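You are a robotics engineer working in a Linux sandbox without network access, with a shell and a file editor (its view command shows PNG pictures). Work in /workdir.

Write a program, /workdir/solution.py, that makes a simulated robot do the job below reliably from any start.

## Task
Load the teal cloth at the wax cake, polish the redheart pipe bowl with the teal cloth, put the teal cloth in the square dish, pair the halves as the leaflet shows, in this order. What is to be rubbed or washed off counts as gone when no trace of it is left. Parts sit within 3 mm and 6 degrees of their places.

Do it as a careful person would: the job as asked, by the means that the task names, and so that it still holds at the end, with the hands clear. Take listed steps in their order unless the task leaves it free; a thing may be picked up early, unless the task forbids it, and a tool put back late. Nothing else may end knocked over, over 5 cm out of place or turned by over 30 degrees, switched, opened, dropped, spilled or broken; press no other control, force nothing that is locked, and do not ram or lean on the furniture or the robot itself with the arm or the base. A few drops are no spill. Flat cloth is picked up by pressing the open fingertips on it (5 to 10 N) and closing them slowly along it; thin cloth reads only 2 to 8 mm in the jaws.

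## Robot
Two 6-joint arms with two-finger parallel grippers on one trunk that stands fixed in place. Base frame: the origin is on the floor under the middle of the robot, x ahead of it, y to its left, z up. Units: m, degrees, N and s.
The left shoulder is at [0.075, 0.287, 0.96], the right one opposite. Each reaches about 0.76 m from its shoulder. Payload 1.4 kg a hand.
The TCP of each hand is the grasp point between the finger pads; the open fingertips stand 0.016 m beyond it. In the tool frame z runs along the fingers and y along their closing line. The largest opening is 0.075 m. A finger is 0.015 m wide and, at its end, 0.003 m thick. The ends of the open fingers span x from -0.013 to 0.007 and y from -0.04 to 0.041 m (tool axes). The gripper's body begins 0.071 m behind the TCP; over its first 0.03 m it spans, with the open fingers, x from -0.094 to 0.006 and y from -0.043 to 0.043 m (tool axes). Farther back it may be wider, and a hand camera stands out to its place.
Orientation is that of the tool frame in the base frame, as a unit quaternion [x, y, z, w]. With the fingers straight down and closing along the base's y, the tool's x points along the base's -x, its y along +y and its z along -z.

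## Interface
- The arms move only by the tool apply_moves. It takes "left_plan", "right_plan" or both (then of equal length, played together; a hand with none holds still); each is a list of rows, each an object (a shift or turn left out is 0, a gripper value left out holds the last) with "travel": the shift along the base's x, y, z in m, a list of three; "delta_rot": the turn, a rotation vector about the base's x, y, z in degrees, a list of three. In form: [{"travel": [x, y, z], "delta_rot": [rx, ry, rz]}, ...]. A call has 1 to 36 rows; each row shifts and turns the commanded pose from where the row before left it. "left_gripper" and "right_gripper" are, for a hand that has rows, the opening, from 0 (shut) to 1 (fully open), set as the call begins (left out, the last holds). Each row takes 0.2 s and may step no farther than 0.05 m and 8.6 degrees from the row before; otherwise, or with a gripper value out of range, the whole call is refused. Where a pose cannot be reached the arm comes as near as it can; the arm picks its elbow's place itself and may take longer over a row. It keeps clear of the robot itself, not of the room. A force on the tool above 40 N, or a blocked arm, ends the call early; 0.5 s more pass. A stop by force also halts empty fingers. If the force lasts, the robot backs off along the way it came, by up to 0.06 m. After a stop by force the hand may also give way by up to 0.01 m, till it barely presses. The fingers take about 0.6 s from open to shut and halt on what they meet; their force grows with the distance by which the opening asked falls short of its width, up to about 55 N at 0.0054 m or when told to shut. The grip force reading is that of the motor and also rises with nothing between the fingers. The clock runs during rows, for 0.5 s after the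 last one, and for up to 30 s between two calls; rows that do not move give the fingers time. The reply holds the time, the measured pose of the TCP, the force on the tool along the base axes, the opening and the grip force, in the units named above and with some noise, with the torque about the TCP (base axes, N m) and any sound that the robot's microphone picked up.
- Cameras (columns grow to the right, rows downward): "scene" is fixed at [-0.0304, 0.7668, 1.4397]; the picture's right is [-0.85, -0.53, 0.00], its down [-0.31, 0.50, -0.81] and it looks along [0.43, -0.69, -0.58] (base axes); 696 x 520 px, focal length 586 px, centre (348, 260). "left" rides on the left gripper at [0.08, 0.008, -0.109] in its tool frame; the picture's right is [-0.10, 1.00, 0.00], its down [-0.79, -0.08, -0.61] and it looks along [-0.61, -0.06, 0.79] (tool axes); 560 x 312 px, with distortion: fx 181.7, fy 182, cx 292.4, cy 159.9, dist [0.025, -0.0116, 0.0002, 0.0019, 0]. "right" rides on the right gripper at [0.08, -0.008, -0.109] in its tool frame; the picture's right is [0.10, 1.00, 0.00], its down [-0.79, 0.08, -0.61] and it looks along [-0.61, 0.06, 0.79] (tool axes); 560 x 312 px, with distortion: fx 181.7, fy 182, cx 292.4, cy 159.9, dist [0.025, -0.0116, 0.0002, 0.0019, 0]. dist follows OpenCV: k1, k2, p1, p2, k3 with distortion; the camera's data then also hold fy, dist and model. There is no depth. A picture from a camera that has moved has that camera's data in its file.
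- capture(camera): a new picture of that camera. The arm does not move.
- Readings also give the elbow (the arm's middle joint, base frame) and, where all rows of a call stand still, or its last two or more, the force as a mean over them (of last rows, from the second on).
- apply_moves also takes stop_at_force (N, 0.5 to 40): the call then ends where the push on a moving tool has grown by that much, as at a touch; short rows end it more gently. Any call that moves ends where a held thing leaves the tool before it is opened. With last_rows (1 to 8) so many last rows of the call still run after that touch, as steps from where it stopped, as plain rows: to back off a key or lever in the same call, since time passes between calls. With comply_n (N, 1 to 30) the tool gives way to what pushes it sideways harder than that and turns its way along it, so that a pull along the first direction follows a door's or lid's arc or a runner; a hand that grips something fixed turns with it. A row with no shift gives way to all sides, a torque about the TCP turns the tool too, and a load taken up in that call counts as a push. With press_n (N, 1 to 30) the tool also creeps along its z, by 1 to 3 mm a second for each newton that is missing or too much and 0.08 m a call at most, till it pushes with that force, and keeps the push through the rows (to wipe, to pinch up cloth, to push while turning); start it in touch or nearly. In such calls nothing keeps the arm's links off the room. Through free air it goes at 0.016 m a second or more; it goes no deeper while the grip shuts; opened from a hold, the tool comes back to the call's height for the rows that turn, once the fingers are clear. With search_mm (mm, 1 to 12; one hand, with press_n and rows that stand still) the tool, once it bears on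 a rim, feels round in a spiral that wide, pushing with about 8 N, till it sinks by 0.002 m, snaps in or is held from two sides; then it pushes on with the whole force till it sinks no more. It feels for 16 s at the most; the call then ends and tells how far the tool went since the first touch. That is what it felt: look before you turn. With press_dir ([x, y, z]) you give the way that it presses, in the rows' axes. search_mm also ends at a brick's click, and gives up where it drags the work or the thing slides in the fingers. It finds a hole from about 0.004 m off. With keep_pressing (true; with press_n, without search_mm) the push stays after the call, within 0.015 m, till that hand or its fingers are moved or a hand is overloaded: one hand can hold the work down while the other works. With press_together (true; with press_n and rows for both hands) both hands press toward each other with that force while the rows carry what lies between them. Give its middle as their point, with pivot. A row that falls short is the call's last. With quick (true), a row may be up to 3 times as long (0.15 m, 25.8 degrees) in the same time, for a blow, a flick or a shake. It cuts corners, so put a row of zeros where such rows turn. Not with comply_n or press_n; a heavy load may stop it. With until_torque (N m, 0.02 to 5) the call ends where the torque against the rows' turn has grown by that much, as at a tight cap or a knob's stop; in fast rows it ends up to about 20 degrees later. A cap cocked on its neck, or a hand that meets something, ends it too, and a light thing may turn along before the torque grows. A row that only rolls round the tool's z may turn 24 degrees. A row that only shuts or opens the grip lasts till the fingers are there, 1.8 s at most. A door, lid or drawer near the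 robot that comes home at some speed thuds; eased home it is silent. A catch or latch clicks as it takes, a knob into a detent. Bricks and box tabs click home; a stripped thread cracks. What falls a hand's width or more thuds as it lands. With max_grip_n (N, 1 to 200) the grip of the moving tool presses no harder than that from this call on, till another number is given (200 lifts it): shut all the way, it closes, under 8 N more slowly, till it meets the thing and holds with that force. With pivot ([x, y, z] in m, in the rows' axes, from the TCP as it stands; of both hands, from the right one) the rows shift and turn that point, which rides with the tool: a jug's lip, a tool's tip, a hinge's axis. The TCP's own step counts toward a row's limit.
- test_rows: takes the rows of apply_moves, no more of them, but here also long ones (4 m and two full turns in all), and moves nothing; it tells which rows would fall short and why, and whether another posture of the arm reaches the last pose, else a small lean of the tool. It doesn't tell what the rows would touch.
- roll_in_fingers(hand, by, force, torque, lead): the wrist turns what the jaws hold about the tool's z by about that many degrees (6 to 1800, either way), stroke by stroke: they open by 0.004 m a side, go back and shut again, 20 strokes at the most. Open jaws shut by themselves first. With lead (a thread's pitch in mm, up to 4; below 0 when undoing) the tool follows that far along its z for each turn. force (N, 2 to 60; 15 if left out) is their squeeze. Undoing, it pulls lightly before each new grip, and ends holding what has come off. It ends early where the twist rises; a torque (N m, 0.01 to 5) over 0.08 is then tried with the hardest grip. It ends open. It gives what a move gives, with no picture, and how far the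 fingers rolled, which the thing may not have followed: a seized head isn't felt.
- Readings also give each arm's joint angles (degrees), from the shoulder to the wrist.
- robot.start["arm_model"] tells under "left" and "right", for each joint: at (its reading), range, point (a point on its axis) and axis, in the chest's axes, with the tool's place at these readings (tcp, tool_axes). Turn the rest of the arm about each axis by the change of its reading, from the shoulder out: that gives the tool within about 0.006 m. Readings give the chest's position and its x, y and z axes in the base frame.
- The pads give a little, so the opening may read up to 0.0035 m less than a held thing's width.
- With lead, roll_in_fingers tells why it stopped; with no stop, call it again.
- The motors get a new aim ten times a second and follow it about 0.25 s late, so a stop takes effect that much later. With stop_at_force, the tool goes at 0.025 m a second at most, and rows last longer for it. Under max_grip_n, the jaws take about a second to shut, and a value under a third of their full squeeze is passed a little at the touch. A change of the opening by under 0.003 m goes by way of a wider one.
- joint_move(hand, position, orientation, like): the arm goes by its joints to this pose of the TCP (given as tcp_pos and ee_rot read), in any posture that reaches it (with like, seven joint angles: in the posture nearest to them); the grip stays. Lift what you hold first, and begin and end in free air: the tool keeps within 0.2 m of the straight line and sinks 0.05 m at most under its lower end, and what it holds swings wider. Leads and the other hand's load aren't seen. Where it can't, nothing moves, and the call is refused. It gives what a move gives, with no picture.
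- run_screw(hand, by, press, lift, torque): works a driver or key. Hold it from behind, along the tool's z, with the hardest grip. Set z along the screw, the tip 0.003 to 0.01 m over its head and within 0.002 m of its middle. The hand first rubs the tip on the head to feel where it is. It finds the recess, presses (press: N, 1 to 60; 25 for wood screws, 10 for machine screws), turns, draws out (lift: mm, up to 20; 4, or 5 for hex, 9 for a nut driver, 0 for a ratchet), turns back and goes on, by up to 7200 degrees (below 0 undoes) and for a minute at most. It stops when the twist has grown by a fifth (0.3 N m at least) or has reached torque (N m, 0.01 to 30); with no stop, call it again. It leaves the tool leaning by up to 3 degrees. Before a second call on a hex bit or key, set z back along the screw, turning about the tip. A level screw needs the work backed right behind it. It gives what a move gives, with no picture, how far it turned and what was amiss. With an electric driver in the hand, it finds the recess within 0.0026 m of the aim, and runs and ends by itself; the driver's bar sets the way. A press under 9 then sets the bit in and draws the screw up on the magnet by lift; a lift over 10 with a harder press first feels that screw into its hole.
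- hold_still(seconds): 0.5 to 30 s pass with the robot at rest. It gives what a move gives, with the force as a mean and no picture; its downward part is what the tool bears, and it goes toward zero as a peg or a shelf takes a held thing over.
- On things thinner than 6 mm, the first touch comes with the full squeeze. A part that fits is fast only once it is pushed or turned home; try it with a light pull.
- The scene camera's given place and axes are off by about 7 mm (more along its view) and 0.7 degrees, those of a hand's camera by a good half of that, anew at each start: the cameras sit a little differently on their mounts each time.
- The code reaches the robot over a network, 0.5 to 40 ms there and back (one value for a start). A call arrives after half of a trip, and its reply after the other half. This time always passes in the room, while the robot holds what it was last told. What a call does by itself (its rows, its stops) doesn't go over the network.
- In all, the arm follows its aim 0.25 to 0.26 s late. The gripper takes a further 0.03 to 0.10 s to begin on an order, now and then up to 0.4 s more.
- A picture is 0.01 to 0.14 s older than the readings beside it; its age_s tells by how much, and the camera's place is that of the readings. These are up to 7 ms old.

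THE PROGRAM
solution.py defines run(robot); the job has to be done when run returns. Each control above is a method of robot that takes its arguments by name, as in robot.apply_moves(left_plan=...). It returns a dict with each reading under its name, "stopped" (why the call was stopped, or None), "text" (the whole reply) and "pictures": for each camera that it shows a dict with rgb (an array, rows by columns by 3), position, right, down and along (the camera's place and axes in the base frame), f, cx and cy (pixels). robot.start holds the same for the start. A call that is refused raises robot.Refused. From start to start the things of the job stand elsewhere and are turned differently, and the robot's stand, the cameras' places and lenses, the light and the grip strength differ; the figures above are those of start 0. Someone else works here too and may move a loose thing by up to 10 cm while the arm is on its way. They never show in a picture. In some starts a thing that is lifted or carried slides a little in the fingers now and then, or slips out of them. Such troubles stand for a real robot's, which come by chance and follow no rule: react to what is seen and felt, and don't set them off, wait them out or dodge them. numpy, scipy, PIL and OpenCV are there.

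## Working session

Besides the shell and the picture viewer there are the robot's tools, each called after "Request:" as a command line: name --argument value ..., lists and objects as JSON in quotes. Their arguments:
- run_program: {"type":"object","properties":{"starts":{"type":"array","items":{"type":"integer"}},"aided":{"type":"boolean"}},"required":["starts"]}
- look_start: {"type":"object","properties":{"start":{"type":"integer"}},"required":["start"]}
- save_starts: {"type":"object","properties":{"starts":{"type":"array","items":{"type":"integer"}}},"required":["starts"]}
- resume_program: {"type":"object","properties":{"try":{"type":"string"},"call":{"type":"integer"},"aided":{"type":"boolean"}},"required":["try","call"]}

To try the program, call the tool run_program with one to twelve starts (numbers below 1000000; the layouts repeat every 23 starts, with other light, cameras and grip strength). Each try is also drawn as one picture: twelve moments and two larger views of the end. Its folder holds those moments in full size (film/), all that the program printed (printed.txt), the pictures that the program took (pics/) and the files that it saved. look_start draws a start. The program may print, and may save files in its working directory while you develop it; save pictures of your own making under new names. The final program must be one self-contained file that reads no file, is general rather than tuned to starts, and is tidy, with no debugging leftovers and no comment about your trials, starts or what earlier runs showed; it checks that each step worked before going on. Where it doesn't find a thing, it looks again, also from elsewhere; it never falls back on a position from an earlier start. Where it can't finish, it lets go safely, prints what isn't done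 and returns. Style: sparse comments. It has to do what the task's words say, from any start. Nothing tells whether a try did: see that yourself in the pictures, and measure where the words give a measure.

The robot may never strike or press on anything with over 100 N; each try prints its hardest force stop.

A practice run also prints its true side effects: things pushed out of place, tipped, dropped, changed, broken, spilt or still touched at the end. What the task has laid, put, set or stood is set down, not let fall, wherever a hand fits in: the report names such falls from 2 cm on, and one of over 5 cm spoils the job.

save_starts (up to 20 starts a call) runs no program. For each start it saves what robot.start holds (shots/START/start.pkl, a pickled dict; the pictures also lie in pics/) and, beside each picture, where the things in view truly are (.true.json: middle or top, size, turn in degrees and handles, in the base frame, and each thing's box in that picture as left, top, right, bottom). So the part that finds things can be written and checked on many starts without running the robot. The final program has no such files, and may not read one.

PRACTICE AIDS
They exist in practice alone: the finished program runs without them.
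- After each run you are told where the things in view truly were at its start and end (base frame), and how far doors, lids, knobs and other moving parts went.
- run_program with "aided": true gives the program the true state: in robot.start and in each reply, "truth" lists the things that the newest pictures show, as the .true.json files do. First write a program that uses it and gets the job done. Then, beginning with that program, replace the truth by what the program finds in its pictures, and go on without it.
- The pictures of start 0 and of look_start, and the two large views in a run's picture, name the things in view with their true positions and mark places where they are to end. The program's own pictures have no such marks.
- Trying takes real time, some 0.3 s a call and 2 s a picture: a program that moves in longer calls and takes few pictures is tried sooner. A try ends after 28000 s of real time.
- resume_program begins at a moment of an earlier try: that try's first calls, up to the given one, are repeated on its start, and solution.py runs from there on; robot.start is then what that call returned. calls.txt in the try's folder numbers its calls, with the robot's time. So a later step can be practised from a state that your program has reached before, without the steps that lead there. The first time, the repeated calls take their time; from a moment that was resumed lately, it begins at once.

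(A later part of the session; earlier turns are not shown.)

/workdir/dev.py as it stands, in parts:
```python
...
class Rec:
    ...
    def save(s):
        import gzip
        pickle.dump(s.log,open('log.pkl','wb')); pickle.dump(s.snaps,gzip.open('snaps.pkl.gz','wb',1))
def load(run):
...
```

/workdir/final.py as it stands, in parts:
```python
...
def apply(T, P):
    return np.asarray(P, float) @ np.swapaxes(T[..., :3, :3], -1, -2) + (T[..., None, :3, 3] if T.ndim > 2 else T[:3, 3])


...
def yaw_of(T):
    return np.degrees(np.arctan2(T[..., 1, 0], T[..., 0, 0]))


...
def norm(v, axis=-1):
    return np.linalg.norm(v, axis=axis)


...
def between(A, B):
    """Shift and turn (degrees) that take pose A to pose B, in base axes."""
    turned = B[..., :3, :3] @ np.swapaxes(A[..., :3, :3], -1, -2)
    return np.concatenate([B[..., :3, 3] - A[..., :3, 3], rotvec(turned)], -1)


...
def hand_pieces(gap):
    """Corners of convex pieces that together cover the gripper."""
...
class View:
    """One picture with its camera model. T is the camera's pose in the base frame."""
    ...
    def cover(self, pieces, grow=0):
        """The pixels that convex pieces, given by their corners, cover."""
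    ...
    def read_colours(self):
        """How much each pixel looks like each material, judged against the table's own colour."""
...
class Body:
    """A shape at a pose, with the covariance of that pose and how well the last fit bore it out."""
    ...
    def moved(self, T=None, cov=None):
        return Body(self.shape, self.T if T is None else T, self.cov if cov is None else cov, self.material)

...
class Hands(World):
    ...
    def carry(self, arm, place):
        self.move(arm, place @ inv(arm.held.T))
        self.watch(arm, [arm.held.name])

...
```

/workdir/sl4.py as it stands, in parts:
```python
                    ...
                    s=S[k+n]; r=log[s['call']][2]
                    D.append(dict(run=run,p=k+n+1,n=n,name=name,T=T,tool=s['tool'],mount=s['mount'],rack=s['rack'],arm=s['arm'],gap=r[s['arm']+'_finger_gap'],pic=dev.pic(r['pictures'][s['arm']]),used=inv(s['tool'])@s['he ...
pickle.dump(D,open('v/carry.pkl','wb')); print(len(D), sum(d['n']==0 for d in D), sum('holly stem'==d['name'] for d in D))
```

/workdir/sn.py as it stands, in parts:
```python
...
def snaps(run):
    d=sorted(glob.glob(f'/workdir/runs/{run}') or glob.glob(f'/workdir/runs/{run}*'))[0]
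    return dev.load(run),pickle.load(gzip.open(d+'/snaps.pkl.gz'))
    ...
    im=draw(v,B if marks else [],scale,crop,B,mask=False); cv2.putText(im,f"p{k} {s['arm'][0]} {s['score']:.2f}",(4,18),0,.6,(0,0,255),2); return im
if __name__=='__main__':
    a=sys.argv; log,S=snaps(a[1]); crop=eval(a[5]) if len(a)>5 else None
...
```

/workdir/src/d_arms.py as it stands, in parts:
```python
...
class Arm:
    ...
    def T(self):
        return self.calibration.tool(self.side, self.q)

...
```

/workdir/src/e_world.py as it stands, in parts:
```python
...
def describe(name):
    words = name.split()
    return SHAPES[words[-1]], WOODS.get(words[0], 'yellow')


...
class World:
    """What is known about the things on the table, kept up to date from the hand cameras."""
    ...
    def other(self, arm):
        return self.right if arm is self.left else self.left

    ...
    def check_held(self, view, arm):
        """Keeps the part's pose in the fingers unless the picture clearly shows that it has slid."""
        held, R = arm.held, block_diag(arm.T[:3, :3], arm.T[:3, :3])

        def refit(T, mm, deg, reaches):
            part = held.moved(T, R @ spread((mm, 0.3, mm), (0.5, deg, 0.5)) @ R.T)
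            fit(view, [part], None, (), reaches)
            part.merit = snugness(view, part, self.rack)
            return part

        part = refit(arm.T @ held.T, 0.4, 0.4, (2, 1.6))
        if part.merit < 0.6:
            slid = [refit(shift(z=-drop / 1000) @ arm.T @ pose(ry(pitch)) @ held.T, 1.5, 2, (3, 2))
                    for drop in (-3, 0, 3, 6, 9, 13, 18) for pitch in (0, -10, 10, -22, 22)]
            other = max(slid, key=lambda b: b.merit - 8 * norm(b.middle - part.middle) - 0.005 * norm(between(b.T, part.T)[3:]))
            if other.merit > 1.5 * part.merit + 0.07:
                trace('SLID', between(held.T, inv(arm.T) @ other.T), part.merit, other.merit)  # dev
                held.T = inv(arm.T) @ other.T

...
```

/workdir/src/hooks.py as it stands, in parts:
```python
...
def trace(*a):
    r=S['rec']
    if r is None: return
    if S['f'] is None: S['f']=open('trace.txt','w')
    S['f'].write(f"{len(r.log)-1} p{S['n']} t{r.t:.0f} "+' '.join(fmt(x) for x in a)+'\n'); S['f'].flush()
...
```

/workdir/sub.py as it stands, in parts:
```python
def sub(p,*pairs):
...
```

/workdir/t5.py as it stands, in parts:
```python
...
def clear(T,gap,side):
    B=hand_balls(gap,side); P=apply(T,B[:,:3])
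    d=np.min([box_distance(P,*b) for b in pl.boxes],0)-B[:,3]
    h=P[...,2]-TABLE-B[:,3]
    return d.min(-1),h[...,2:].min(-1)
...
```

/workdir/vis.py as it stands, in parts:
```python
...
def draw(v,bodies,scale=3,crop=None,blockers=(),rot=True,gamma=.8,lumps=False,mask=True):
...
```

```bash
cd /workdir && sed -i "s/gap=r\[s\['arm'\]+'_finger_gap'\]/gap=next(x[2][s['arm']+'_finger_gap'] for x in log[s['call']::-1] if s['arm']+'_finger_gap' in x[2])/" sl4.py && time python sl4.py && cat > sl5.py <<'E'
"""check_held on all carry pictures"""
from sn import *
import e_world, types
from e_world import *
D=pickle.load(open('v/carry.pkl','rb'))
def setup(d):
    v=View(d['pic']); v.T=d['tool']@d['mount']; v.hidden=v.cover([apply(d['tool'],p) for p in hand_pieces(d['gap'])],2); v.read_colours()
    shape,mat=describe(d['name']); held=Body(shape,d['T'].copy(),material=mat); held.name=d['name']
    arm=types.SimpleNamespace(T=d['tool'],held=held); w=types.SimpleNamespace(rack=Body(SHAPES['rack'],d['rack'],material='wood'))
    return v,arm,w
if __name__=='__main__':
    msgs=[]; e_world.trace=lambda *a: msgs.append(a); ims=[]
    for i,d in enumerate(D):
        v,arm,w=setup(d); msgs.clear(); World.check_held(w,v,arm)
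        if msgs:
            mv=(apply(arm.T@arm.held.T,arm.held.shape.middle)-apply(arm.T@d['T'],arm.held.shape.middle))*1e3
            print(i,d['run'],d['p'],d['n'],d['name'],np.round(mv,1),'pitch',round(msgs[0][1][4],1),np.round(msgs[0][2:],2))
            v.hidden[:]=False; B=[arm.held.moved(arm.T@arm.held.T)]; B[0].support=1
            im=draw(v,B,1.5,(230,80,363,215),B,mask=False); cv2.putText(im,f"{i}",(4,18),0,.6,(0,0,255),2); ims.append(im)
    if ims: save(ims,8)
E
time python sl5.py
```

```text
690 357 65
78 018_start11 19 0 redheart bowl [ -2.4   3.9 -19.7] pitch 28.2 [0.16 0.8 ]
79 018_start11 20 1 redheart bowl [  3.7  -0.2 -18.7] pitch 28.5 [0.16 0.83]
88 018_start11 91 0 redheart bowl [-1.1 -0.  -2.8] pitch -0.2 [0.19 0.93]
89 018_start11 92 1 redheart bowl [-0.6 -0.1 -2.9] pitch -0.1 [0.16 0.87]
106 018_start11 196 0 boxwood stem [-0.4 -0.1  3.7] pitch 1.0 [0.29 0.56]
107 018_start11 197 1 boxwood stem [0.2 0.1 3.4] pitch 1.0 [0.1  0.29]
156 018_start12 335 0 purpleheart stem [ 0.6  0.  -0.5] pitch 8.9 [0.13 0.55]
157 018_start12 336 1 purpleheart stem [0.8 0.2 3.2] pitch -0.3 [0.15 0.57]
174 018_start19 112 0 holly bowl [-0.7 -0.  -1.8] pitch 0.5 [0.17 0.76]
175 018_start19 113 1 holly bowl [-0.7 -0.  -1.7] pitch 0.5 [0.09 0.99]
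182 018_start19 163 0 redheart bowl [-2.2  0.  -7. ] pitch 7.5 [0.16 0.87]
183 018_start19 164 1 redheart bowl [-4.8 -0.4 -6.3] pitch 2.7 [0.33 0.97]
186 018_start19 193 0 ebony bowl [-0.4 -0.1 -4.9] pitch 2.2 [0.36 0.81]
187 018_start19 194 1 ebony bowl [-2.2 -0.1 -4.6] pitch 4.6 [0.38 0.92]
198 018_start7 56 0 purpleheart bowl [-0.   0.  -2.6] pitch -0.2 [0.33 0.91]
199 018_start7 57 1 purpleheart bowl [-2.4  0.1 -2.7] pitch 10.4 [0.43 0.93]
294 024_start40 181 0 holly bowl [-2.4  0.1 -4.9] pitch 9.4 [0.13 0.86]
295 024_start40 182 1 holly bowl [-1.2  0.1 -2.5] pitch -0.9 [0.27 0.84]
296 024_start40 197 0 holly stem [ 1.9 -0.2 -1. ] pitch -8.2 [0.14 0.44]
306 024_start41 96 0 purpleheart bowl [-0.2  0.1 -3.2] pitch -1.0 [0.38 0.9 ]
307 024_start41 97 1 purpleheart bowl [-0.8  0.2 -2.9] pitch -0.9 [0.31 0.88]
318 024_start41 155 0 boxwood bowl [ -5.6   0.2 -14.4] pitch 13.8 [0.11 0.86]
319 024_start41 156 1 boxwood bowl [  0.6   0.2 -16.2] pitch 11.1 [0.18 0.9 ]
328 024_start41 242 0 boxwood bowl [-1.   0.4 -5.3] pitch 0.7 [0.19 0.95]
329 024_start41 243 1 boxwood bowl [-0.7  0.3 -5.3] pitch 0.6 [0.11 0.93]
473 029_start34 188 0 boxwood bowl [-0.6 -1.2 -2.9] pitch -2.0 [0.23 0.86]
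474 029_start34 189 1 boxwood bowl [-0.3 -0.3 -2.5] pitch -2.3 [0.27 0.87]
517 031_start14 19 0 ebony stem [ 0.8 -2.7  0.9] pitch 6.0 [0.48 0.93]
519 031_start14 37 0 purpleheart bowl [ 2.2 -0.6 -3.1] pitch -0.7 [0.13 0.93]
600 033_start38 93 0 purpleheart bowl [ 0.5  1.3 -3.6] pitch -0.9 [0.33 0.62]
601 033_start38 94 1 purpleheart bowl [ 0.5  1.1 -3.6] pitch -0.8 [0.26 0.55]
646 033_start43 147 0 holly stem [ 3.1  0.1 -4.1] pitch -12.8 [0.37 0.68]
real	0m7.016s
user	0m5.143s
sys	0m1.006s

real	0m55.660s
user	0m55.508s
sys	0m0.324s
```

View /workdir/v/a.jpg

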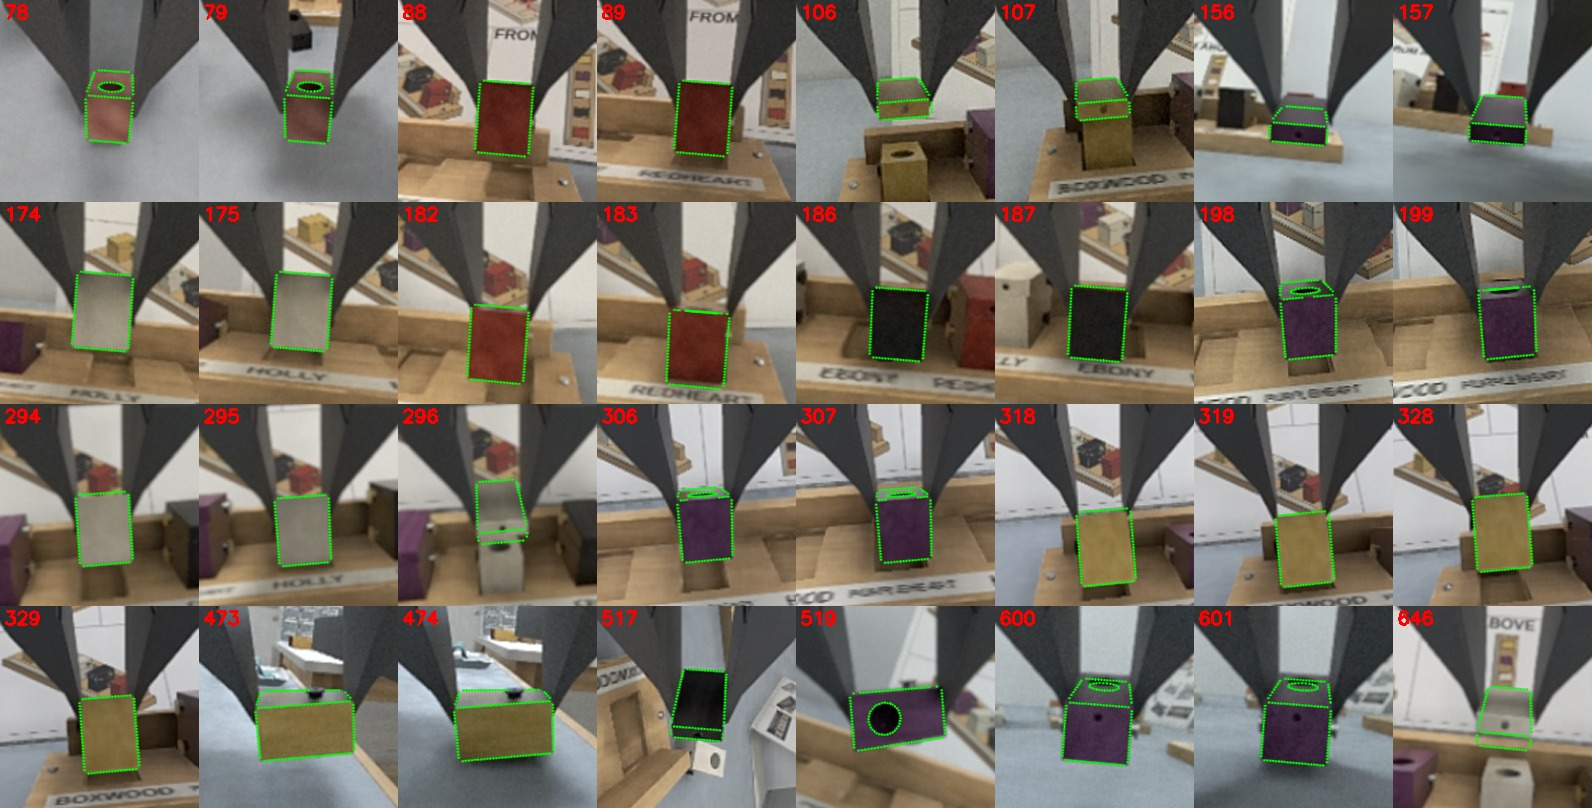

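```bash
cd /workdir && cat sub.py && python - <<'E'
from sub import sub
sub('src/e_world.py',
("""                    for drop in (-3, 0, 3, 6, 9, 13, 18) for pitch in (0, -10, 10, -22, 22)]""",
"""                    for drop in (-3, 0, 3, 6, 9, 13, 18) for pitch in {0, drop, -drop, 1.5 * drop} if drop > 6 or pitch == 0]"""),
("""            if other.merit > 1.5 * part.merit + 0.07:""","""            if other.merit > max(1.5 * part.merit + 0.07, 0.5):"""),
('''unless the picture clearly shows that it has slid."""''','''unless the picture clearly shows that it has slid; only a long slide turns it."""'''))
E
python sl5.py; python - <<'E'
import sys; sys.path[:0]=['/workdir','/workdir/src']
from sl5 import *
e_world.trace=print
for run,p0,ps in (('033_start38',174,range(175,211)),('033_start43',146,range(147,158))):
    log,S=snaps(run); d0=[d for d in D if d['run']==run and d['p']==p0+1][0]
    for p in ps:
        s=S[p-1]; d=dict(d0,tool=s['tool'],pic=dev.pic(log[s['call']][2]['pictures'][s['arm']]))
        v,arm,w=setup(d); e_world.trace=lambda *a: print(run,p,np.round(a[1]*[1e3,1e3,1e3,1,1,1],1),a[2:]); World.check_held(w,v,arm)
E
```

```text
def sub(p,*pairs):
    p='/workdir/src/'+p; s=open(p).read()
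    for a,b in pairs:
        if isinstance(a,tuple):
            i=s.index(a[0]); j=s.index(a[1],i); s=s[:i]+b+s[j:]; continue
        assert s.count(a)==1,(p,a,s.count(a))
        s=s.replace(a,b)
    open(p,'w').write(s)
78 018_start11 19 0 redheart bowl [ -2.4   3.9 -19.7] pitch 28.2 [0.16 0.8 ]
79 018_start11 20 1 redheart bowl [  3.7  -0.2 -18.7] pitch 28.5 [0.16 0.83]
88 018_start11 91 0 redheart bowl [-1.1 -0.  -2.8] pitch -0.2 [0.19 0.93]
89 018_start11 92 1 redheart bowl [-0.6 -0.1 -2.9] pitch -0.1 [0.16 0.87]
106 018_start11 196 0 boxwood stem [-0.4 -0.1  3.7] pitch 1.0 [0.29 0.56]
107 018_start11 197 1 boxwood stem [0.2 0.1 3.4] pitch 1.0 [0.1  0.29]
156 018_start12 335 0 purpleheart stem [ 0.6  0.  -0.5] pitch 8.9 [0.13 0.55]
157 018_start12 336 1 purpleheart stem [0.8 0.2 3.2] pitch -0.3 [0.15 0.57]
174 018_start19 112 0 holly bowl [-0.7 -0.  -1.8] pitch 0.5 [0.17 0.76]
175 018_start19 113 1 holly bowl [-0.7 -0.  -1.7] pitch 0.5 [0.09 0.99]
182 018_start19 163 0 redheart bowl [-2.2  0.  -7. ] pitch 7.5 [0.16 0.87]
183 018_start19 164 1 redheart bowl [-4.8 -0.4 -6.3] pitch 2.7 [0.33 0.97]
186 018_start19 193 0 ebony bowl [-0.4 -0.1 -4.9] pitch 2.2 [0.36 0.81]
187 018_start19 194 1 ebony bowl [-2.2 -0.1 -4.6] pitch 4.6 [0.38 0.92]
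198 018_start7 56 0 purpleheart bowl [-0.   0.  -2.6] pitch -0.2 [0.33 0.91]
199 018_start7 57 1 purpleheart bowl [-2.4  0.1 -2.7] pitch 10.4 [0.43 0.93]
294 024_start40 181 0 holly bowl [-2.4  0.1 -4.9] pitch 9.4 [0.13 0.86]
295 024_start40 182 1 holly bowl [-1.2  0.1 -2.5] pitch -0.9 [0.27 0.84]
296 024_start40 197 0 holly stem [ 1.9 -0.2 -1. ] pitch -8.2 [0.14 0.44]
306 024_start41 96 0 purpleheart bowl [-0.2  0.1 -3.2] pitch -1.0 [0.38 0.9 ]
307 024_start41 97 1 purpleheart bowl [-0.8  0.2 -2.9] pitch -0.9 [0.31 0.88]
318 024_start41 155 0 boxwood bowl [ -5.6   0.2 -14.4] pitch 13.8 [0.11 0.86]
319 024_start41 156 1 boxwood bowl [  0.6   0.2 -16.2] pitch 11.1 [0.18 0.9 ]
328 024_start41 242 0 boxwood bowl [-1.   0.4 -5.3] pitch 0.7 [0.19 0.95]
329 024_start41 243 1 boxwood bowl [-0.7  0.3 -5.3] pitch 0.6 [0.11 0.93]
473 029_start34 188 0 boxwood bowl [-0.6 -1.2 -2.9] pitch -2.0 [0.23 0.86]
474 029_start34 189 1 boxwood bowl [-0.3 -0.3 -2.5] pitch -2.3 [0.27 0.87]
517 031_start14 19 0 ebony stem [ 0.8 -2.7  0.9] pitch 6.0 [0.48 0.93]
519 031_start14 37 0 purpleheart bowl [ 2.2 -0.6 -3.1] pitch -0.7 [0.13 0.93]
600 033_start38 93 0 purpleheart bowl [ 0.5  1.3 -3.6] pitch -0.9 [0.33 0.62]
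601 033_start38 94 1 purpleheart bowl [ 0.5  1.1 -3.6] pitch -0.8 [0.26 0.55]
646 033_start43 147 0 holly stem [ 3.1  0.1 -4.1] pitch -12.8 [0.37 0.68]
033_start38 206 [-1.7  0.1 -0.8  0.   5.6 -0.1] (np.float64(0.1471901307309974), np.float64(0.3100658590506444))
033_start38 207 [-3.2  0.  -2.4  0.  -1.2 -0.1] (np.float64(0.02298138996319428), np.float64(0.1321683510752343))
033_start38 208 [-5.6  0.  -0.7  0.  -5.7 -0.1] (np.float64(0.02966414781001083), np.float64(0.1470755014832805))
033_start38 209 [-6.4  0.  -1.7  0.  -8.4 -0.1] (np.float64(0.020026985398444757), np.float64(0.14549109596065138))
033_start43 147 [ -1.4   0.2   5.9  -0.  -12.8   0.3] (np.float64(0.37218411193306655), np.float64(0.6755540081026458))Traceback (most recent call last):
  File "<stdin>", line 2, in <module>
  File "/workdir/sub.py", line 2, in sub
    p='/workdir/src/'+p; s=open(p).read()
                           ~~~~^^^
FileNotFoundError: [Errno 2] No such file or directory: '/workdir/src/src/e_world.py'
```

```bash
cd /workdir && python - <<'E'
from sub import sub
sub('e_world.py',
("""                    for drop in (-3, 0, 3, 6, 9, 13, 18) for pitch in (0, -10, 10, -22, 22)]""",
"""                    for drop in (-3, 0, 3, 6, 9, 13, 18) for pitch in ((0, drop, -drop, 1.5 * drop) if drop > 6 else (0,))]"""),
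("""            if other.merit > 1.5 * part.merit + 0.07:""","""            if other.merit > max(1.5 * part.merit + 0.07, 0.5):"""),
('''unless the picture clearly shows that it has slid."""''','''unless the picture clearly shows that it has slid; only a long slide turns it."""'''))
E
cat >> sl5.py <<'E'
    for run,p0,ps in (('033_start38',174,range(175,211)),('033_start43',146,range(147,158))):
        log,S=snaps(run); d0=[d for d in D if d['run']==run and d['p']==p0+1][0]
        for p in ps:
            s=S[p-1]; d=dict(d0,tool=s['tool'],pic=dev.pic(log[s['call']][2]['pictures'][s['arm']]))
            v,arm,w=setup(d); e_world.trace=lambda *a: print(run,p,np.round(a[1]*[1e3,1e3,1e3,1,1,1],1),np.round(a[2:],2)); World.check_held(w,v,arm)
E
python sl5.py
```

```text
88 018_start11 91 0 redheart bowl [-1.1 -0.  -2.8] pitch -0.2 [0.19 0.93]
89 018_start11 92 1 redheart bowl [-0.6 -0.1 -2.9] pitch -0.1 [0.16 0.88]
106 018_start11 196 0 boxwood stem [-0.4 -0.1  3.7] pitch 1.0 [0.29 0.56]
156 018_start12 335 0 purpleheart stem [0.1 0.1 4. ] pitch -2.3 [0.13 0.53]
157 018_start12 336 1 purpleheart stem [0.8 0.2 3.2] pitch -0.3 [0.15 0.57]
174 018_start19 112 0 holly bowl [-0.7 -0.  -1.8] pitch 0.5 [0.17 0.76]
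175 018_start19 113 1 holly bowl [-0.7 -0.  -1.7] pitch 0.5 [0.09 0.99]
182 018_start19 163 0 redheart bowl [ 0.3  0.3 -8.2] pitch 3.3 [0.16 0.87]
183 018_start19 164 1 redheart bowl [-4.8 -0.5 -6.3] pitch 2.7 [0.33 0.97]
186 018_start19 193 0 ebony bowl [-0.4 -0.1 -4.9] pitch 2.2 [0.36 0.81]
187 018_start19 194 1 ebony bowl [-2.2 -0.1 -4.6] pitch 4.6 [0.38 0.92]
198 018_start7 56 0 purpleheart bowl [-0.   0.  -2.6] pitch -0.2 [0.33 0.91]
199 018_start7 57 1 purpleheart bowl [ 0.6 -0.1 -6.9] pitch 3.9 [0.43 0.86]
294 024_start40 181 0 holly bowl [-2.2  0.1 -2.5] pitch 2.0 [0.13 0.8 ]
295 024_start40 182 1 holly bowl [-1.2  0.1 -2.5] pitch -0.9 [0.27 0.84]
306 024_start41 96 0 purpleheart bowl [-0.2  0.1 -3.2] pitch -1.0 [0.38 0.9 ]
307 024_start41 97 1 purpleheart bowl [-0.8  0.2 -2.9] pitch -0.9 [0.31 0.88]
318 024_start41 155 0 boxwood bowl [ -6.2   0.3 -16.4] pitch 19.9 [0.11 0.97]
319 024_start41 156 1 boxwood bowl [ -2.2   0.1 -12.5] pitch 3.1 [0.18 0.78]
328 024_start41 242 0 boxwood bowl [-1.   0.4 -5.3] pitch 0.7 [0.19 0.95]
329 024_start41 243 1 boxwood bowl [-0.7  0.3 -5.3] pitch 0.6 [0.11 0.93]
473 029_start34 188 0 boxwood bowl [-0.6 -1.2 -2.9] pitch -2.0 [0.23 0.86]
474 029_start34 189 1 boxwood bowl [-0.3 -0.6 -2.5] pitch -2.8 [0.27 0.87]
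517 031_start14 19 0 ebony stem [ 1.4 -0.6 -0.1] pitch 4.6 [0.48 0.9 ]
519 031_start14 37 0 purpleheart bowl [ 2.2 -0.5 -3.1] pitch -0.7 [0.13 0.92]
600 033_start38 93 0 purpleheart bowl [ 0.5  1.3 -3.6] pitch -0.9 [0.33 0.62]
601 033_start38 94 1 purpleheart bowl [ 0.5  1.1 -3.6] pitch -0.8 [0.26 0.55]
```

```bash
cd /workdir && python - <<'E'
from sub import sub
sub('e_world.py',
(("""                    for drop in (-3, 0, 3, 6, 9, 13, 18) for pitch in ((0""","""                trace('SLID'"""),
"""                    for drop in (-3, 0, 3, 6, 9, 13, 18) for pitch in (0, -10, 10, -22, 22)]
            turns = {b: norm(between(b.T, part.T)[3:]) for b in slid}
            slid = [b for b in slid if b.merit > max(1.5 * part.merit + 0.07, min(0.5 + 0.02 * turns[b], 0.77))]
            if slid:
                other = max(slid, key=lambda b: b.merit - 8 * norm(b.middle - part.middle) - 0.008 * turns[b])
"""),
('''clearly shows that it has slid; only a long slide turns it."""''','''clearly shows that it has slid; a turn needs stronger proof."""'''))
E
python sl5.py
```

```text
78 018_start11 19 0 redheart bowl [ -2.4   3.9 -19.7] pitch 28.2 [0.16 0.8 ]
79 018_start11 20 1 redheart bowl [  3.7  -0.2 -18.7] pitch 28.5 [0.16 0.83]
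88 018_start11 91 0 redheart bowl [-1.1 -0.  -2.8] pitch -0.2 [0.19 0.93]
89 018_start11 92 1 redheart bowl [-0.6 -0.1 -2.9] pitch -0.1 [0.16 0.87]
106 018_start11 196 0 boxwood stem [-0.4 -0.1  3.7] pitch 1.0 [0.29 0.56]
157 018_start12 336 1 purpleheart stem [0.8 0.2 3.2] pitch -0.3 [0.15 0.57]
174 018_start19 112 0 holly bowl [-0.7 -0.  -1.8] pitch 0.5 [0.17 0.76]
175 018_start19 113 1 holly bowl [-0.7 -0.  -1.7] pitch 0.5 [0.09 0.99]
182 018_start19 163 0 redheart bowl [ 0.2  0.3 -8.1] pitch 3.4 [0.16 0.86]
183 018_start19 164 1 redheart bowl [-4.8 -0.4 -6.3] pitch 2.7 [0.33 0.97]
186 018_start19 193 0 ebony bowl [-0.4 -0.1 -4.9] pitch 2.2 [0.36 0.81]
187 018_start19 194 1 ebony bowl [-2.2 -0.1 -4.6] pitch 4.6 [0.38 0.92]
198 018_start7 56 0 purpleheart bowl [-0.   0.  -2.6] pitch -0.2 [0.33 0.91]
199 018_start7 57 1 purpleheart bowl [-2.4  0.1 -2.7] pitch 10.4 [0.43 0.93]
294 024_start40 181 0 holly bowl [-2.2  0.1 -2.5] pitch 2.0 [0.13 0.8 ]
295 024_start40 182 1 holly bowl [-1.2  0.1 -2.5] pitch -0.9 [0.27 0.84]
306 024_start41 96 0 purpleheart bowl [-0.2  0.1 -3.2] pitch -1.0 [0.38 0.9 ]
307 024_start41 97 1 purpleheart bowl [-0.8  0.2 -2.9] pitch -0.9 [0.31 0.88]
318 024_start41 155 0 boxwood bowl [ -5.6   0.2 -14.4] pitch 13.8 [0.11 0.86]
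319 024_start41 156 1 boxwood bowl [  0.6   0.2 -16.2] pitch 11.1 [0.18 0.9 ]
328 024_start41 242 0 boxwood bowl [-1.   0.4 -5.3] pitch 0.7 [0.19 0.95]
329 024_start41 243 1 boxwood bowl [-0.7  0.3 -5.3] pitch 0.6 [0.11 0.93]
473 029_start34 188 0 boxwood bowl [-0.6 -1.2 -2.9] pitch -2.0 [0.23 0.86]
474 029_start34 189 1 boxwood bowl [-0.3 -0.3 -2.5] pitch -2.3 [0.27 0.87]
517 031_start14 19 0 ebony stem [ 0.8 -2.7  0.9] pitch 6.0 [0.48 0.93]
519 031_start14 37 0 purpleheart bowl [ 2.2 -0.6 -3.1] pitch -0.7 [0.13 0.93]
600 033_start38 93 0 purpleheart bowl [ 0.5  1.3 -3.6] pitch -0.9 [0.33 0.62]
601 033_start38 94 1 purpleheart bowl [ 0.5  1.1 -3.6] pitch -0.8 [0.26 0.55]
```

```bash
cd /workdir && awk '/LEG ebony stem/{f=1} f' runs/033_start25/trace.txt | head -48 | cut -c1-140; python lagd.py 033_start25 488 545 | cut -c1-200 | head -40
```

```text
461 p159 t778 LEG ebony stem right True 17.75 tilt 45.00 gap 52.00 [636.9 -64.3] -0.16
465 p161 t786 reach 0.03 True 0.69 [-2.7 1.3 -2.1 -0.1 0.3 -1.1]
470 p162 t792 reach 0.00 False 0.69 [-2.4 0.9 -0.1 -0.0 0.2 0.0]
476 p162 t800 shut 24.90
477 p163 t800 in hand [-2.8 -0.9 -1.3 -0.5 0.3 0.5]
482 p165 t808 over [-2.6 -2.4 -1.0 0.0 -3.5 0.1] 0.53
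485 p166 t810 over [-1.6 -0.4 -2.9 0.4 -3.7 0.0] 0.53
487 p167 t811 over [-1.0 0.1 -2.7 0.4 -4.0 0.1] 0.53
490 p168 t813 over [-1.6 -0.3 -1.4 0.3 -4.1 0.2] 0.53
492 p169 t815 down [-7.5 -3.6 2.8 0.2 -4.0 0.1] 1.14 [1.3 1.9 2.1]
493 p169 t818 force [-20.5 -10.3 4.4]
495 p170 t819 pushed [-6.5 -2.6 1.2 -0.2 -3.1 0.1] -0.09 [5.8 3.5 1.3]
500 p172 t825 over [-3.3 -1.4 0.7 0.0 -3.9 0.2] 0.52
502 p173 t826 over [-1.6 -0.9 -0.0 0.2 -4.2 0.2] 0.52
504 p174 t828 down [-7.5 -3.2 1.7 0.1 -4.1 0.2] -0.00 [-3.7 -1.9 2.8]
505 p174 t831 force [-19.0 -10.4 4.1]
507 p175 t832 pushed [-6.5 -2.4 1.3 -0.4 -3.0 0.1] -0.01 [5.4 2.9 1.7]
510 p175 t836 SLID [-0.5 0.0 -0.8 0.1 1.9 -0.1] 0.58 0.94
512 p177 t838 over [-2.8 -2.4 -0.9 -0.1 -1.8 0.1] 0.53
514 p178 t839 over [-1.7 -1.9 0.3 -0.1 -2.0 0.2] 0.53
516 p179 t840 over [-1.4 -0.8 -0.6 0.2 -1.9 0.2] 0.53
518 p180 t842 down [-7.5 -1.3 2.3 0.3 -1.8 0.2] 1.55 [-4.7 -2.2 3.8]
519 p180 t845 force [-18.1 -8.7 7.8]
521 p181 t846 pushed [-6.9 -0.8 2.2 0.3 -1.9 0.2] 1.34 [2.1 1.7 1.3]
526 p183 t852 over [-2.3 -2.4 0.5 -0.1 -2.2 0.1] 0.53
529 p184 t854 over [-2.0 1.7 -1.8 0.6 -2.2 0.4] 0.53
532 p185 t856 over [-1.4 -0.1 -0.8 0.0 -2.5 0.2] 0.53
534 p186 t858 down [-7.3 -0.8 2.4 -0.0 -2.4 0.2] 1.46 [-9.5 -4.8 3.2]
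535 p186 t861 force [-19.0 -9.1 6.2]
537 p187 t862 pushed [-6.9 -0.3 2.3 -0.1 -2.2 0.2] 1.34 [9.6 6.0 2.1]
537 p187 t862 TROUBLE the ebony stem does not go into its place
542 p189 t871 down [-2.7 -2.7 3.1 0.1 0.7 -0.3] 2.76
544 p190 t873 down [0.1 -2.4 2.7 0.3 -0.0 -0.2] 2.62
549 p192 t878 LEG redheart stem right True 12.72 tilt 45.00 gap 52.00 [636.9 -126.2] -0.16
554 p194 t886 reach 0.03 True 0.95 [-4.4 1.4 -0.7 0.0 0.6 0.1]
557 p195 t889 reach 0.00 True 0.94 [-2.4 1.6 1.5 -0.2 0.3 0.2]
560 p195 t894 shut 25.10
561 p196 t894 in hand [-2.2 -0.5 1.0 2.1 -0.5 0.7]
566 p198 t904 over [-1.6 -2.2 3.3 -0.2 0.1 -0.2] 0.39
569 p199 t906 over [-2.0 -0.3 -1.7 0.5 -0.0 0.2] 0.39
571 p200 t908 down [-8.0 -2.8 1.8 0.4 0.0 0.2] 1.70 [-7.7 -3.0 2.3]
572 p200 t911 force [-18.4 -6.6 1.1]
574 p201 t912 pushed [1.5 0.4 0.3 0.6 -0.2 0.3] 0.07 [-1.9 -0.3 -0.8]
577 p202 t916 examine redheart stem [2.0 0.4 -0.0 -0.1 -0.1 -0.5] 0.77 0.77 
577 p202 t916 DONE redheart stem 
577 p202 t916 LEG purpleheart stem right False 26.69 tilt 48.00 gap 38.00 [450.0 0.0] -30.00
581 p204 t922 reach 0.03 True 0.92 [-3.8 0.5 -4.1 -0.1 0.7 0.0]
584 p205 t925 reach 0.03 True 0.90 [0.5 0.6 1.3 0.0 -0.7 -0.2]
488 r 2 dc  -0.00  -0.11  -0.00   0.00  -0.20   0.07 | dq   0.00  -0.04   0.06  -0.02   0.01   0.13 | lag   0.40  -2.43   0.10  -1.17  -1.37   0.85
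489 r 2 dc   0.00  -0.03   0.00  -0.00   0.01  -0.00 | dq  -0.00  -0.31   0.31  -0.07  -0.03  -0.01 | lag   0.40  -2.16  -0.21  -1.10  -1.34   0.86
491 r 6 dc  -0.56   4.68  -0.63   1.33   1.48  -1.08 | dq  -0.18   0.21   0.10  -0.00   0.12  -0.11 | lag   0.02   2.31  -0.95   0.23   0.03  -0.11
493 r 8 dc  -0.00   3.45  -6.02  -1.73   0.00   0.00 | dq   0.02   2.64  -5.08   3.41  -0.09  -0.01 | lag   0.00   3.12  -1.89  -4.90   0.12  -0.10
494 r 2 dc   0.00  -3.27   1.15   5.05  -0.00  -0.00 | dq  -0.06  -0.39   0.50  -0.21   0.08   0.04 | lag   0.06   0.25  -1.24   0.36   0.03  -0.14
496 r 6 dc   0.84  -7.97   5.48  -2.38  -2.39   1.36 | dq   0.41  -5.40   4.09  -0.81  -1.13   0.57 | lag   0.49  -2.32   0.15  -1.21  -1.22   0.65
497 r 9 dc  -0.74   5.94  -2.80   0.31   2.94  -2.85 | dq   0.02   1.40  -0.88  -0.08   0.74  -1.02 | lag  -0.27   2.22  -1.77  -0.82   0.98  -1.17
499 r 7 dc  -0.45   1.64   2.82  -2.18   0.39   2.63 | dq  -0.42   1.38   1.58  -2.12   0.49   0.63 | lag  -0.29   2.48  -0.53  -0.88   0.88   0.83
501 r 2 dc  -0.01   0.00   0.00  -1.16  -2.50   0.00 | dq  -0.04   0.20   0.01  -0.49  -0.28  -0.02 | lag  -0.26   2.28  -0.54  -1.54  -1.34   0.85
503 r 6 dc   0.51   0.36  -0.32   1.78   1.47  -1.08 | dq   0.21   0.18   0.17  -0.12   0.11  -0.09 | lag   0.04   2.45  -1.03   0.36   0.03  -0.13
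505 r 8 dc   0.00   3.63  -6.64   1.75   0.00   0.00 | dq   0.03   2.51  -5.18   3.73  -0.02   0.01 | lag   0.00   3.57  -2.50  -1.62   0.04  -0.15
506 r 2 dc  -0.00  -3.68   1.74   1.77   0.00   0.00 | dq   0.05  -0.08  -0.20   0.18  -0.00   0.02 | lag  -0.04  -0.03  -0.56  -0.02   0.05  -0.17
508 r 6 dc   0.84  -7.78   4.92  -2.09  -2.39   1.38 | dq   0.37  -5.40   3.81  -0.78  -1.19   0.48 | lag   0.43  -2.41   0.55  -1.33  -1.16   0.73
509 r 10 dc   0.22   5.83  -0.05  -0.05   3.04  -2.99 | dq   0.18   1.17   2.08  -0.83   1.09  -1.23 | lag   0.46   2.24  -1.57  -0.55   0.79  -1.03
511 r 4 dc  -1.53   2.08  -2.38  -1.81   0.50   2.50 | dq  -0.85   2.14  -1.75  -1.16   0.29   0.69 | lag  -0.21   2.18  -2.21  -1.20   1.00   0.78
513 r 2 dc  -0.00   0.15   0.00  -0.76  -2.63   0.00 | dq  -0.00   0.14  -0.36   0.05  -0.28   0.10 | lag  -0.21   2.20  -1.84  -2.02  -1.35   0.68
515 r 2 dc   0.00   0.00  -0.00   0.00   2.95  -2.37 | dq   0.01   0.22  -0.18  -0.07   0.59  -0.37 | lag  -0.22   1.98  -1.67  -1.95   1.01  -1.31
517 r 6 dc   0.46   0.71   0.91   2.17  -1.11   1.32 | dq   0.18   0.22  -0.11   0.17  -0.10   0.01 | lag   0.06   2.47  -0.65   0.05  -0.00  -0.01
519 r 8 dc   0.00   1.01   1.34  -5.90  -0.00  -0.00 | dq  -0.06   0.11   0.12  -0.48  -0.02  -0.02 | lag   0.12   3.37   0.57  -5.38   0.02   0.01
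520 r 2 dc  -0.00  -3.48  -1.43   5.60   0.00  -0.01 | dq   0.01  -0.18  -0.09   0.19   0.02   0.02 | lag   0.12   0.06  -0.77   0.03  -0.00  -0.02
522 r 6 dc   0.67  -6.18   1.60   3.74  -1.91   1.20 | dq   0.32  -3.69   1.22   2.42  -0.90   0.39 | lag   0.47  -2.43  -0.39   1.35  -1.01   0.79
523 r 9 dc  -0.70   5.94  -2.46  -3.03   2.42  -2.50 | dq  -0.05   1.74  -1.43  -0.38   0.53  -0.63 | lag  -0.19   1.78  -1.42  -1.30   0.88  -1.08
525 r 5 dc  -0.40   1.63   2.77  -2.20   0.00   2.41 | dq  -0.36   0.94   1.90  -2.83   0.05   0.63 | lag  -0.22   2.47  -0.55  -0.66   0.83   0.71
527 r 2 dc   1.02  -0.06   0.00  -1.22  -2.36  -2.17 | dq   0.34   0.30  -0.09  -0.09  -0.26  -0.20 | lag   0.46   2.12  -0.46  -1.79  -1.27  -1.27
528 r 3 dc   0.00  -4.80  -0.00   0.00   2.91  -0.25 | dq   0.09  -0.20  -0.11  -0.30   0.78  -0.41 | lag   0.37  -2.48  -0.35  -1.48   0.87  -1.10
530 r 2 dc  -0.00   0.00  -0.00   0.00  -3.08   2.36 | dq   0.01  -0.02  -0.01   0.10  -0.81   0.50 | lag   0.36  -2.45  -0.34  -1.58  -1.41   0.77
531 r 2 dc   0.00   0.00   0.00   0.00  -0.08  -2.13 | dq   0.01  -0.01  -0.01  -0.00  -0.06  -0.11 | lag   0.36  -2.44  -0.33  -1.58  -1.42  -1.25
533 r 7 dc  -0.53   5.20  -0.52   1.76   1.53   1.12 | dq  -0.20   0.33   0.13  -0.08   0.18   0.02 | lag   0.03   2.42  -0.98   0.26  -0.08  -0.15
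535 r 8 dc  -0.00   1.91  -2.72  -4.30   0.00   0.00 | dq  -0.02   0.81  -1.51   0.80  -0.09   0.00 | lag   0.05   3.53  -2.20  -4.83   0.01  -0.16
536 r 2 dc   0.00  -3.66   1.35   5.01   0.00  -0.00 | dq  -0.02  -0.16  -0.13   0.29   0.10  -0.00 | lag   0.07   0.02  -0.72  -0.12  -0.08  -0.15
538 r 7 dc   0.71  -6.17  -0.84   3.80  -1.95   1.24 | dq   0.30  -3.55  -1.37   3.31  -1.11   0.50 | lag   0.48  -2.60  -0.18   0.37  -0.92   0.59
539 r 24 dc   1.47 -25.11  77.07 -62.23   8.40  12.66 | dq   1.62 -29.50  76.61 -60.12   6.59  12.49 | lag   0.33   1.80   0.28  -1.74   0.89   0.76
541 r 7 dc   0.37   5.41   0.00  -5.48  -2.77  -2.45 | dq   0.12   5.62   0.13  -5.47  -0.67  -0.59 | lag   0.58   1.59   0.16  -1.75  -1.21  -1.11
543 r 4 dc  -0.75   1.11  -1.10  -0.49   1.29   1.10 | dq  -0.29   0.46   0.05  -1.23   0.09   0.08 | lag   0.13   2.24  -0.99  -1.01  -0.01  -0.09
545 r 4 dc   0.00   0.44   0.05  -1.20   0.00   0.00 | dq   0.05   0.52  -0.07  -1.58  -0.02   0.02 | lag   0.08   2.16  -0.87  -0.63   0.01  -0.11
```

```bash
cd /workdir && python sn.py 033_start25 "[161,162,163,164,170,175,187,191]" 4 3 "(230,85,363,205)"; python - <<'E'
import sys; sys.path[:0]=['/workdir','/workdir/src']
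from sn import *
log,S=snaps('033_start25')
np.set_printoptions(precision=1,suppress=True)
last=None
for k in list(range(158,165))+list(range(188,len(S))):
    s=S[k-1]; n='ebony stem'
    if n in s['things'] and (n in s['fresh'] or k<165):
        T,su,m,t=s['things'][n]
        print(k,s['arm'],(inv(s['rack'])@T)[:3,3]*1e3,round(yaw_of(T),1),n in s['fresh'],round(m,2), 'cam',(inv(s['rack'])@s['T'])[:3,3]*1e3, round(s['score'],2))
    elif s['held'] and s['held'][0]==n and k<200: print(k,'held',(inv(s['rack'])@s['held'][1])[:3,3]*1e3,round(yaw_of(s['held'][1]),1))
print('truth',685+1.3-635,-301-.6-10)
E
```

```text
158 right [  53.9 -314.8   -1.7] -24.8 False 0.82 cam [-141.4   -5.    86.6] 0.85
159 right [  53.9 -314.8   -1.7] -24.8 False 0.82 cam [-141.7   -4.9  118.8] 0.78
160 right [  44.9 -310.6   -3.5] -24.0 True 0.76 cam [ -99.8 -250.5   93.6] 0.26
161 right [  43.5 -309.1   -3.4] -24.9 True 0.69 cam [ -89.8 -254.6   67.4] 0.39
162 right [  43.5 -309.1   -3.4] -24.9 False 0.69 cam [ -89.  -251.2   37.7] 0.28
163 right [  43.5 -309.1   -3.4] -24.9 False 0.69 cam [ -91.9 -248.7   34.4] 0.2
164 held [ -7.7 -58.7  67.3] -0.0
188 held [-126.5 -100.2   33.5] 15.2
189 held [-126.9 -100.1    2.4] 14.7
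190 held [-124.3  -99.1    2.1] 14.8
191 held [-120.9  -97.     2.8] 14.8
192 right [-112.   -94.3   -0.5] 14.4 True 0.97 cam [-262.2 -137.2   61.9] 0.81
193 right [-113.8  -94.4   -0.6] 14.7 True 0.88 cam [-272.7 -345.1   94.9] 0.84
194 right [-114.   -94.1   -0.6] 15.2 True 0.79 cam [-251.9 -333.2   65.5] 0.83
195 right [-113.3  -93.    -0.5] 14.9 True 0.79 cam [-254.6 -332.5   35.7] 0.81
196 right [-112.7  -93.1   -0.5] 15.0 True 0.78 cam [-256.7 -330.6   38.4] 0.82
203 right [-114.7  -94.8   -0.5] 14.0 True 0.82 cam [-161.6 -251.7   90.7] 0.87
211 right [-114.9  -97.2   -0.5] 14.8 True 0.79 cam [-316.7   72.5   64.2] 0.54
212 right [-114.   -97.9   -0.4] 15.6 True 0.78 cam [-315.    74.6   40.8] 0.47
213 right [-113.1  -98.1   -0.4] 16.2 True 0.75 cam [-315.5   73.7   34.6] 0.48
214 right [-112.4  -98.6   -0.4] 16.0 True 0.82 cam [-314.5   74.6   64.9] 0.63
215 left [-111.6 -100.1   -0.4] 15.8 True 0.81 cam [-337.6  103.3   74.9] 0.82
216 left [-112.5  -99.1   -0.4] 15.9 True 0.79 cam [-317.1   88.2   48.4] 0.8
218 left [-112.8  -98.9   -0.4] 16.1 True 0.49 cam [-318.9   92.5   18.4] 0.74
230 right [-113.6  -95.7   -0.4] 14.4 True 0.97 cam [-276.8 -151.2   82.4] 0.79
231 right [-113.   -95.3   -0.4] 14.3 True 0.95 cam [-253.7 -136.2   50.9] 0.84
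232 right [-114.8  -96.1   -0.3] 14.4 True 0.76 cam [-252.4 -135.4   21.8] 0.79
233 right [-115.2  -96.5   -0.1] 14.4 True 0.8 cam [-257.2 -135.8   24.2] 0.72
240 right [  2.6 -61.7  37.9] -0.4 True 0.83 cam [-136.   -66.4  127.8] 0.82
241 right [  2.8 -61.5  37.3] -0.1 True 0.77 cam [-164.3 -134.1  177.2] 0.8
truth 51.299999999999955 -311.6
```

View /workdir/v/a.jpg

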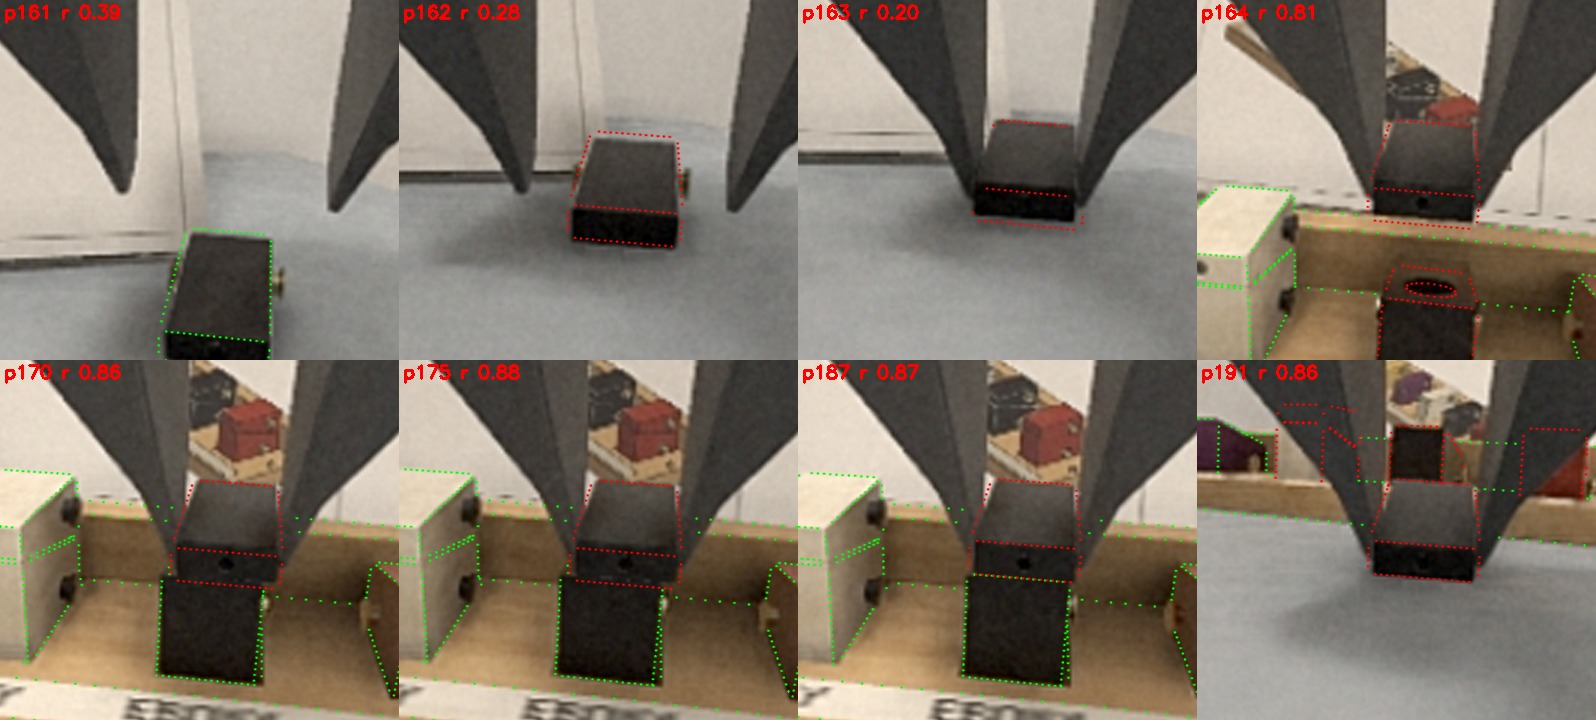

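```bash
cd /workdir && python sn.py 033_start25 "[160,161,162,163]" 2 1.4; python - <<'E'
import sys; sys.path[:0]=['/workdir','/workdir/src']
from sn import *
for run in '033_start25 033_start38 033_start43 033_start44 029_start34 029_start58 026_start8 026_start45'.split():
    log,S=snaps(run)
    print(run,len(S),'low:',[(k,s['arm'][0],round(s['score'],2)) for k,s in enumerate(S,1) if 0<s['score']<0.4 and k>14][:30], 'zero',sum(s['score']==0 for s in S))
E
```

```text
033_start25 242 low: [(46, 'r', np.float64(0.36)), (48, 'r', np.float64(0.37)), (72, 'r', np.float64(0.3)), (160, 'r', np.float64(0.26)), (161, 'r', np.float64(0.39)), (162, 'r', np.float64(0.28)), (163, 'r', np.float64(0.2))] zero 1
033_start38 489 low: [(35, 'r', np.float64(0.25)), (37, 'r', np.float64(0.31)), (39, 'r', np.float64(0.28)), (44, 'r', np.float64(0.28)), (50, 'r', np.float64(0.25)), (71, 'l', np.float64(0.22)), (72, 'l', np.float64(0.24))] zero 54
033_start43 208 low: [(89, 'r', np.float64(0.19)), (107, 'r', np.float64(0.21)), (131, 'r', np.float64(0.23)), (132, 'r', np.float64(0.23))] zero 0
033_start44 226 low: [(51, 'l', np.float64(0.32)), (64, 'l', np.float64(0.29)), (74, 'l', np.float64(0.15))] zero 0
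029_start34 231 low: [(128, 'r', np.float64(0.36)), (216, 'l', np.float64(0.39))] zero 2
029_start58 201 low: [(45, 'r', np.float64(0.4))] zero 2
026_start8 208 low: [(27, 'r', np.float64(0.24)), (76, 'r', np.float64(0.3)), (78, 'r', np.float64(0.24)), (112, 'r', np.float64(0.09)), (113, 'r', np.float64(0.23))] zero 0
026_start45 336 low: [(146, 'l', np.float64(0.3)), (278, 'l', np.float64(0.35)), (284, 'l', np.float64(0.35)), (288, 'l', np.float64(0.36)), (292, 'l', np.float64(0.34)), (300, 'l', np.float64(0.37))] zero 17
```

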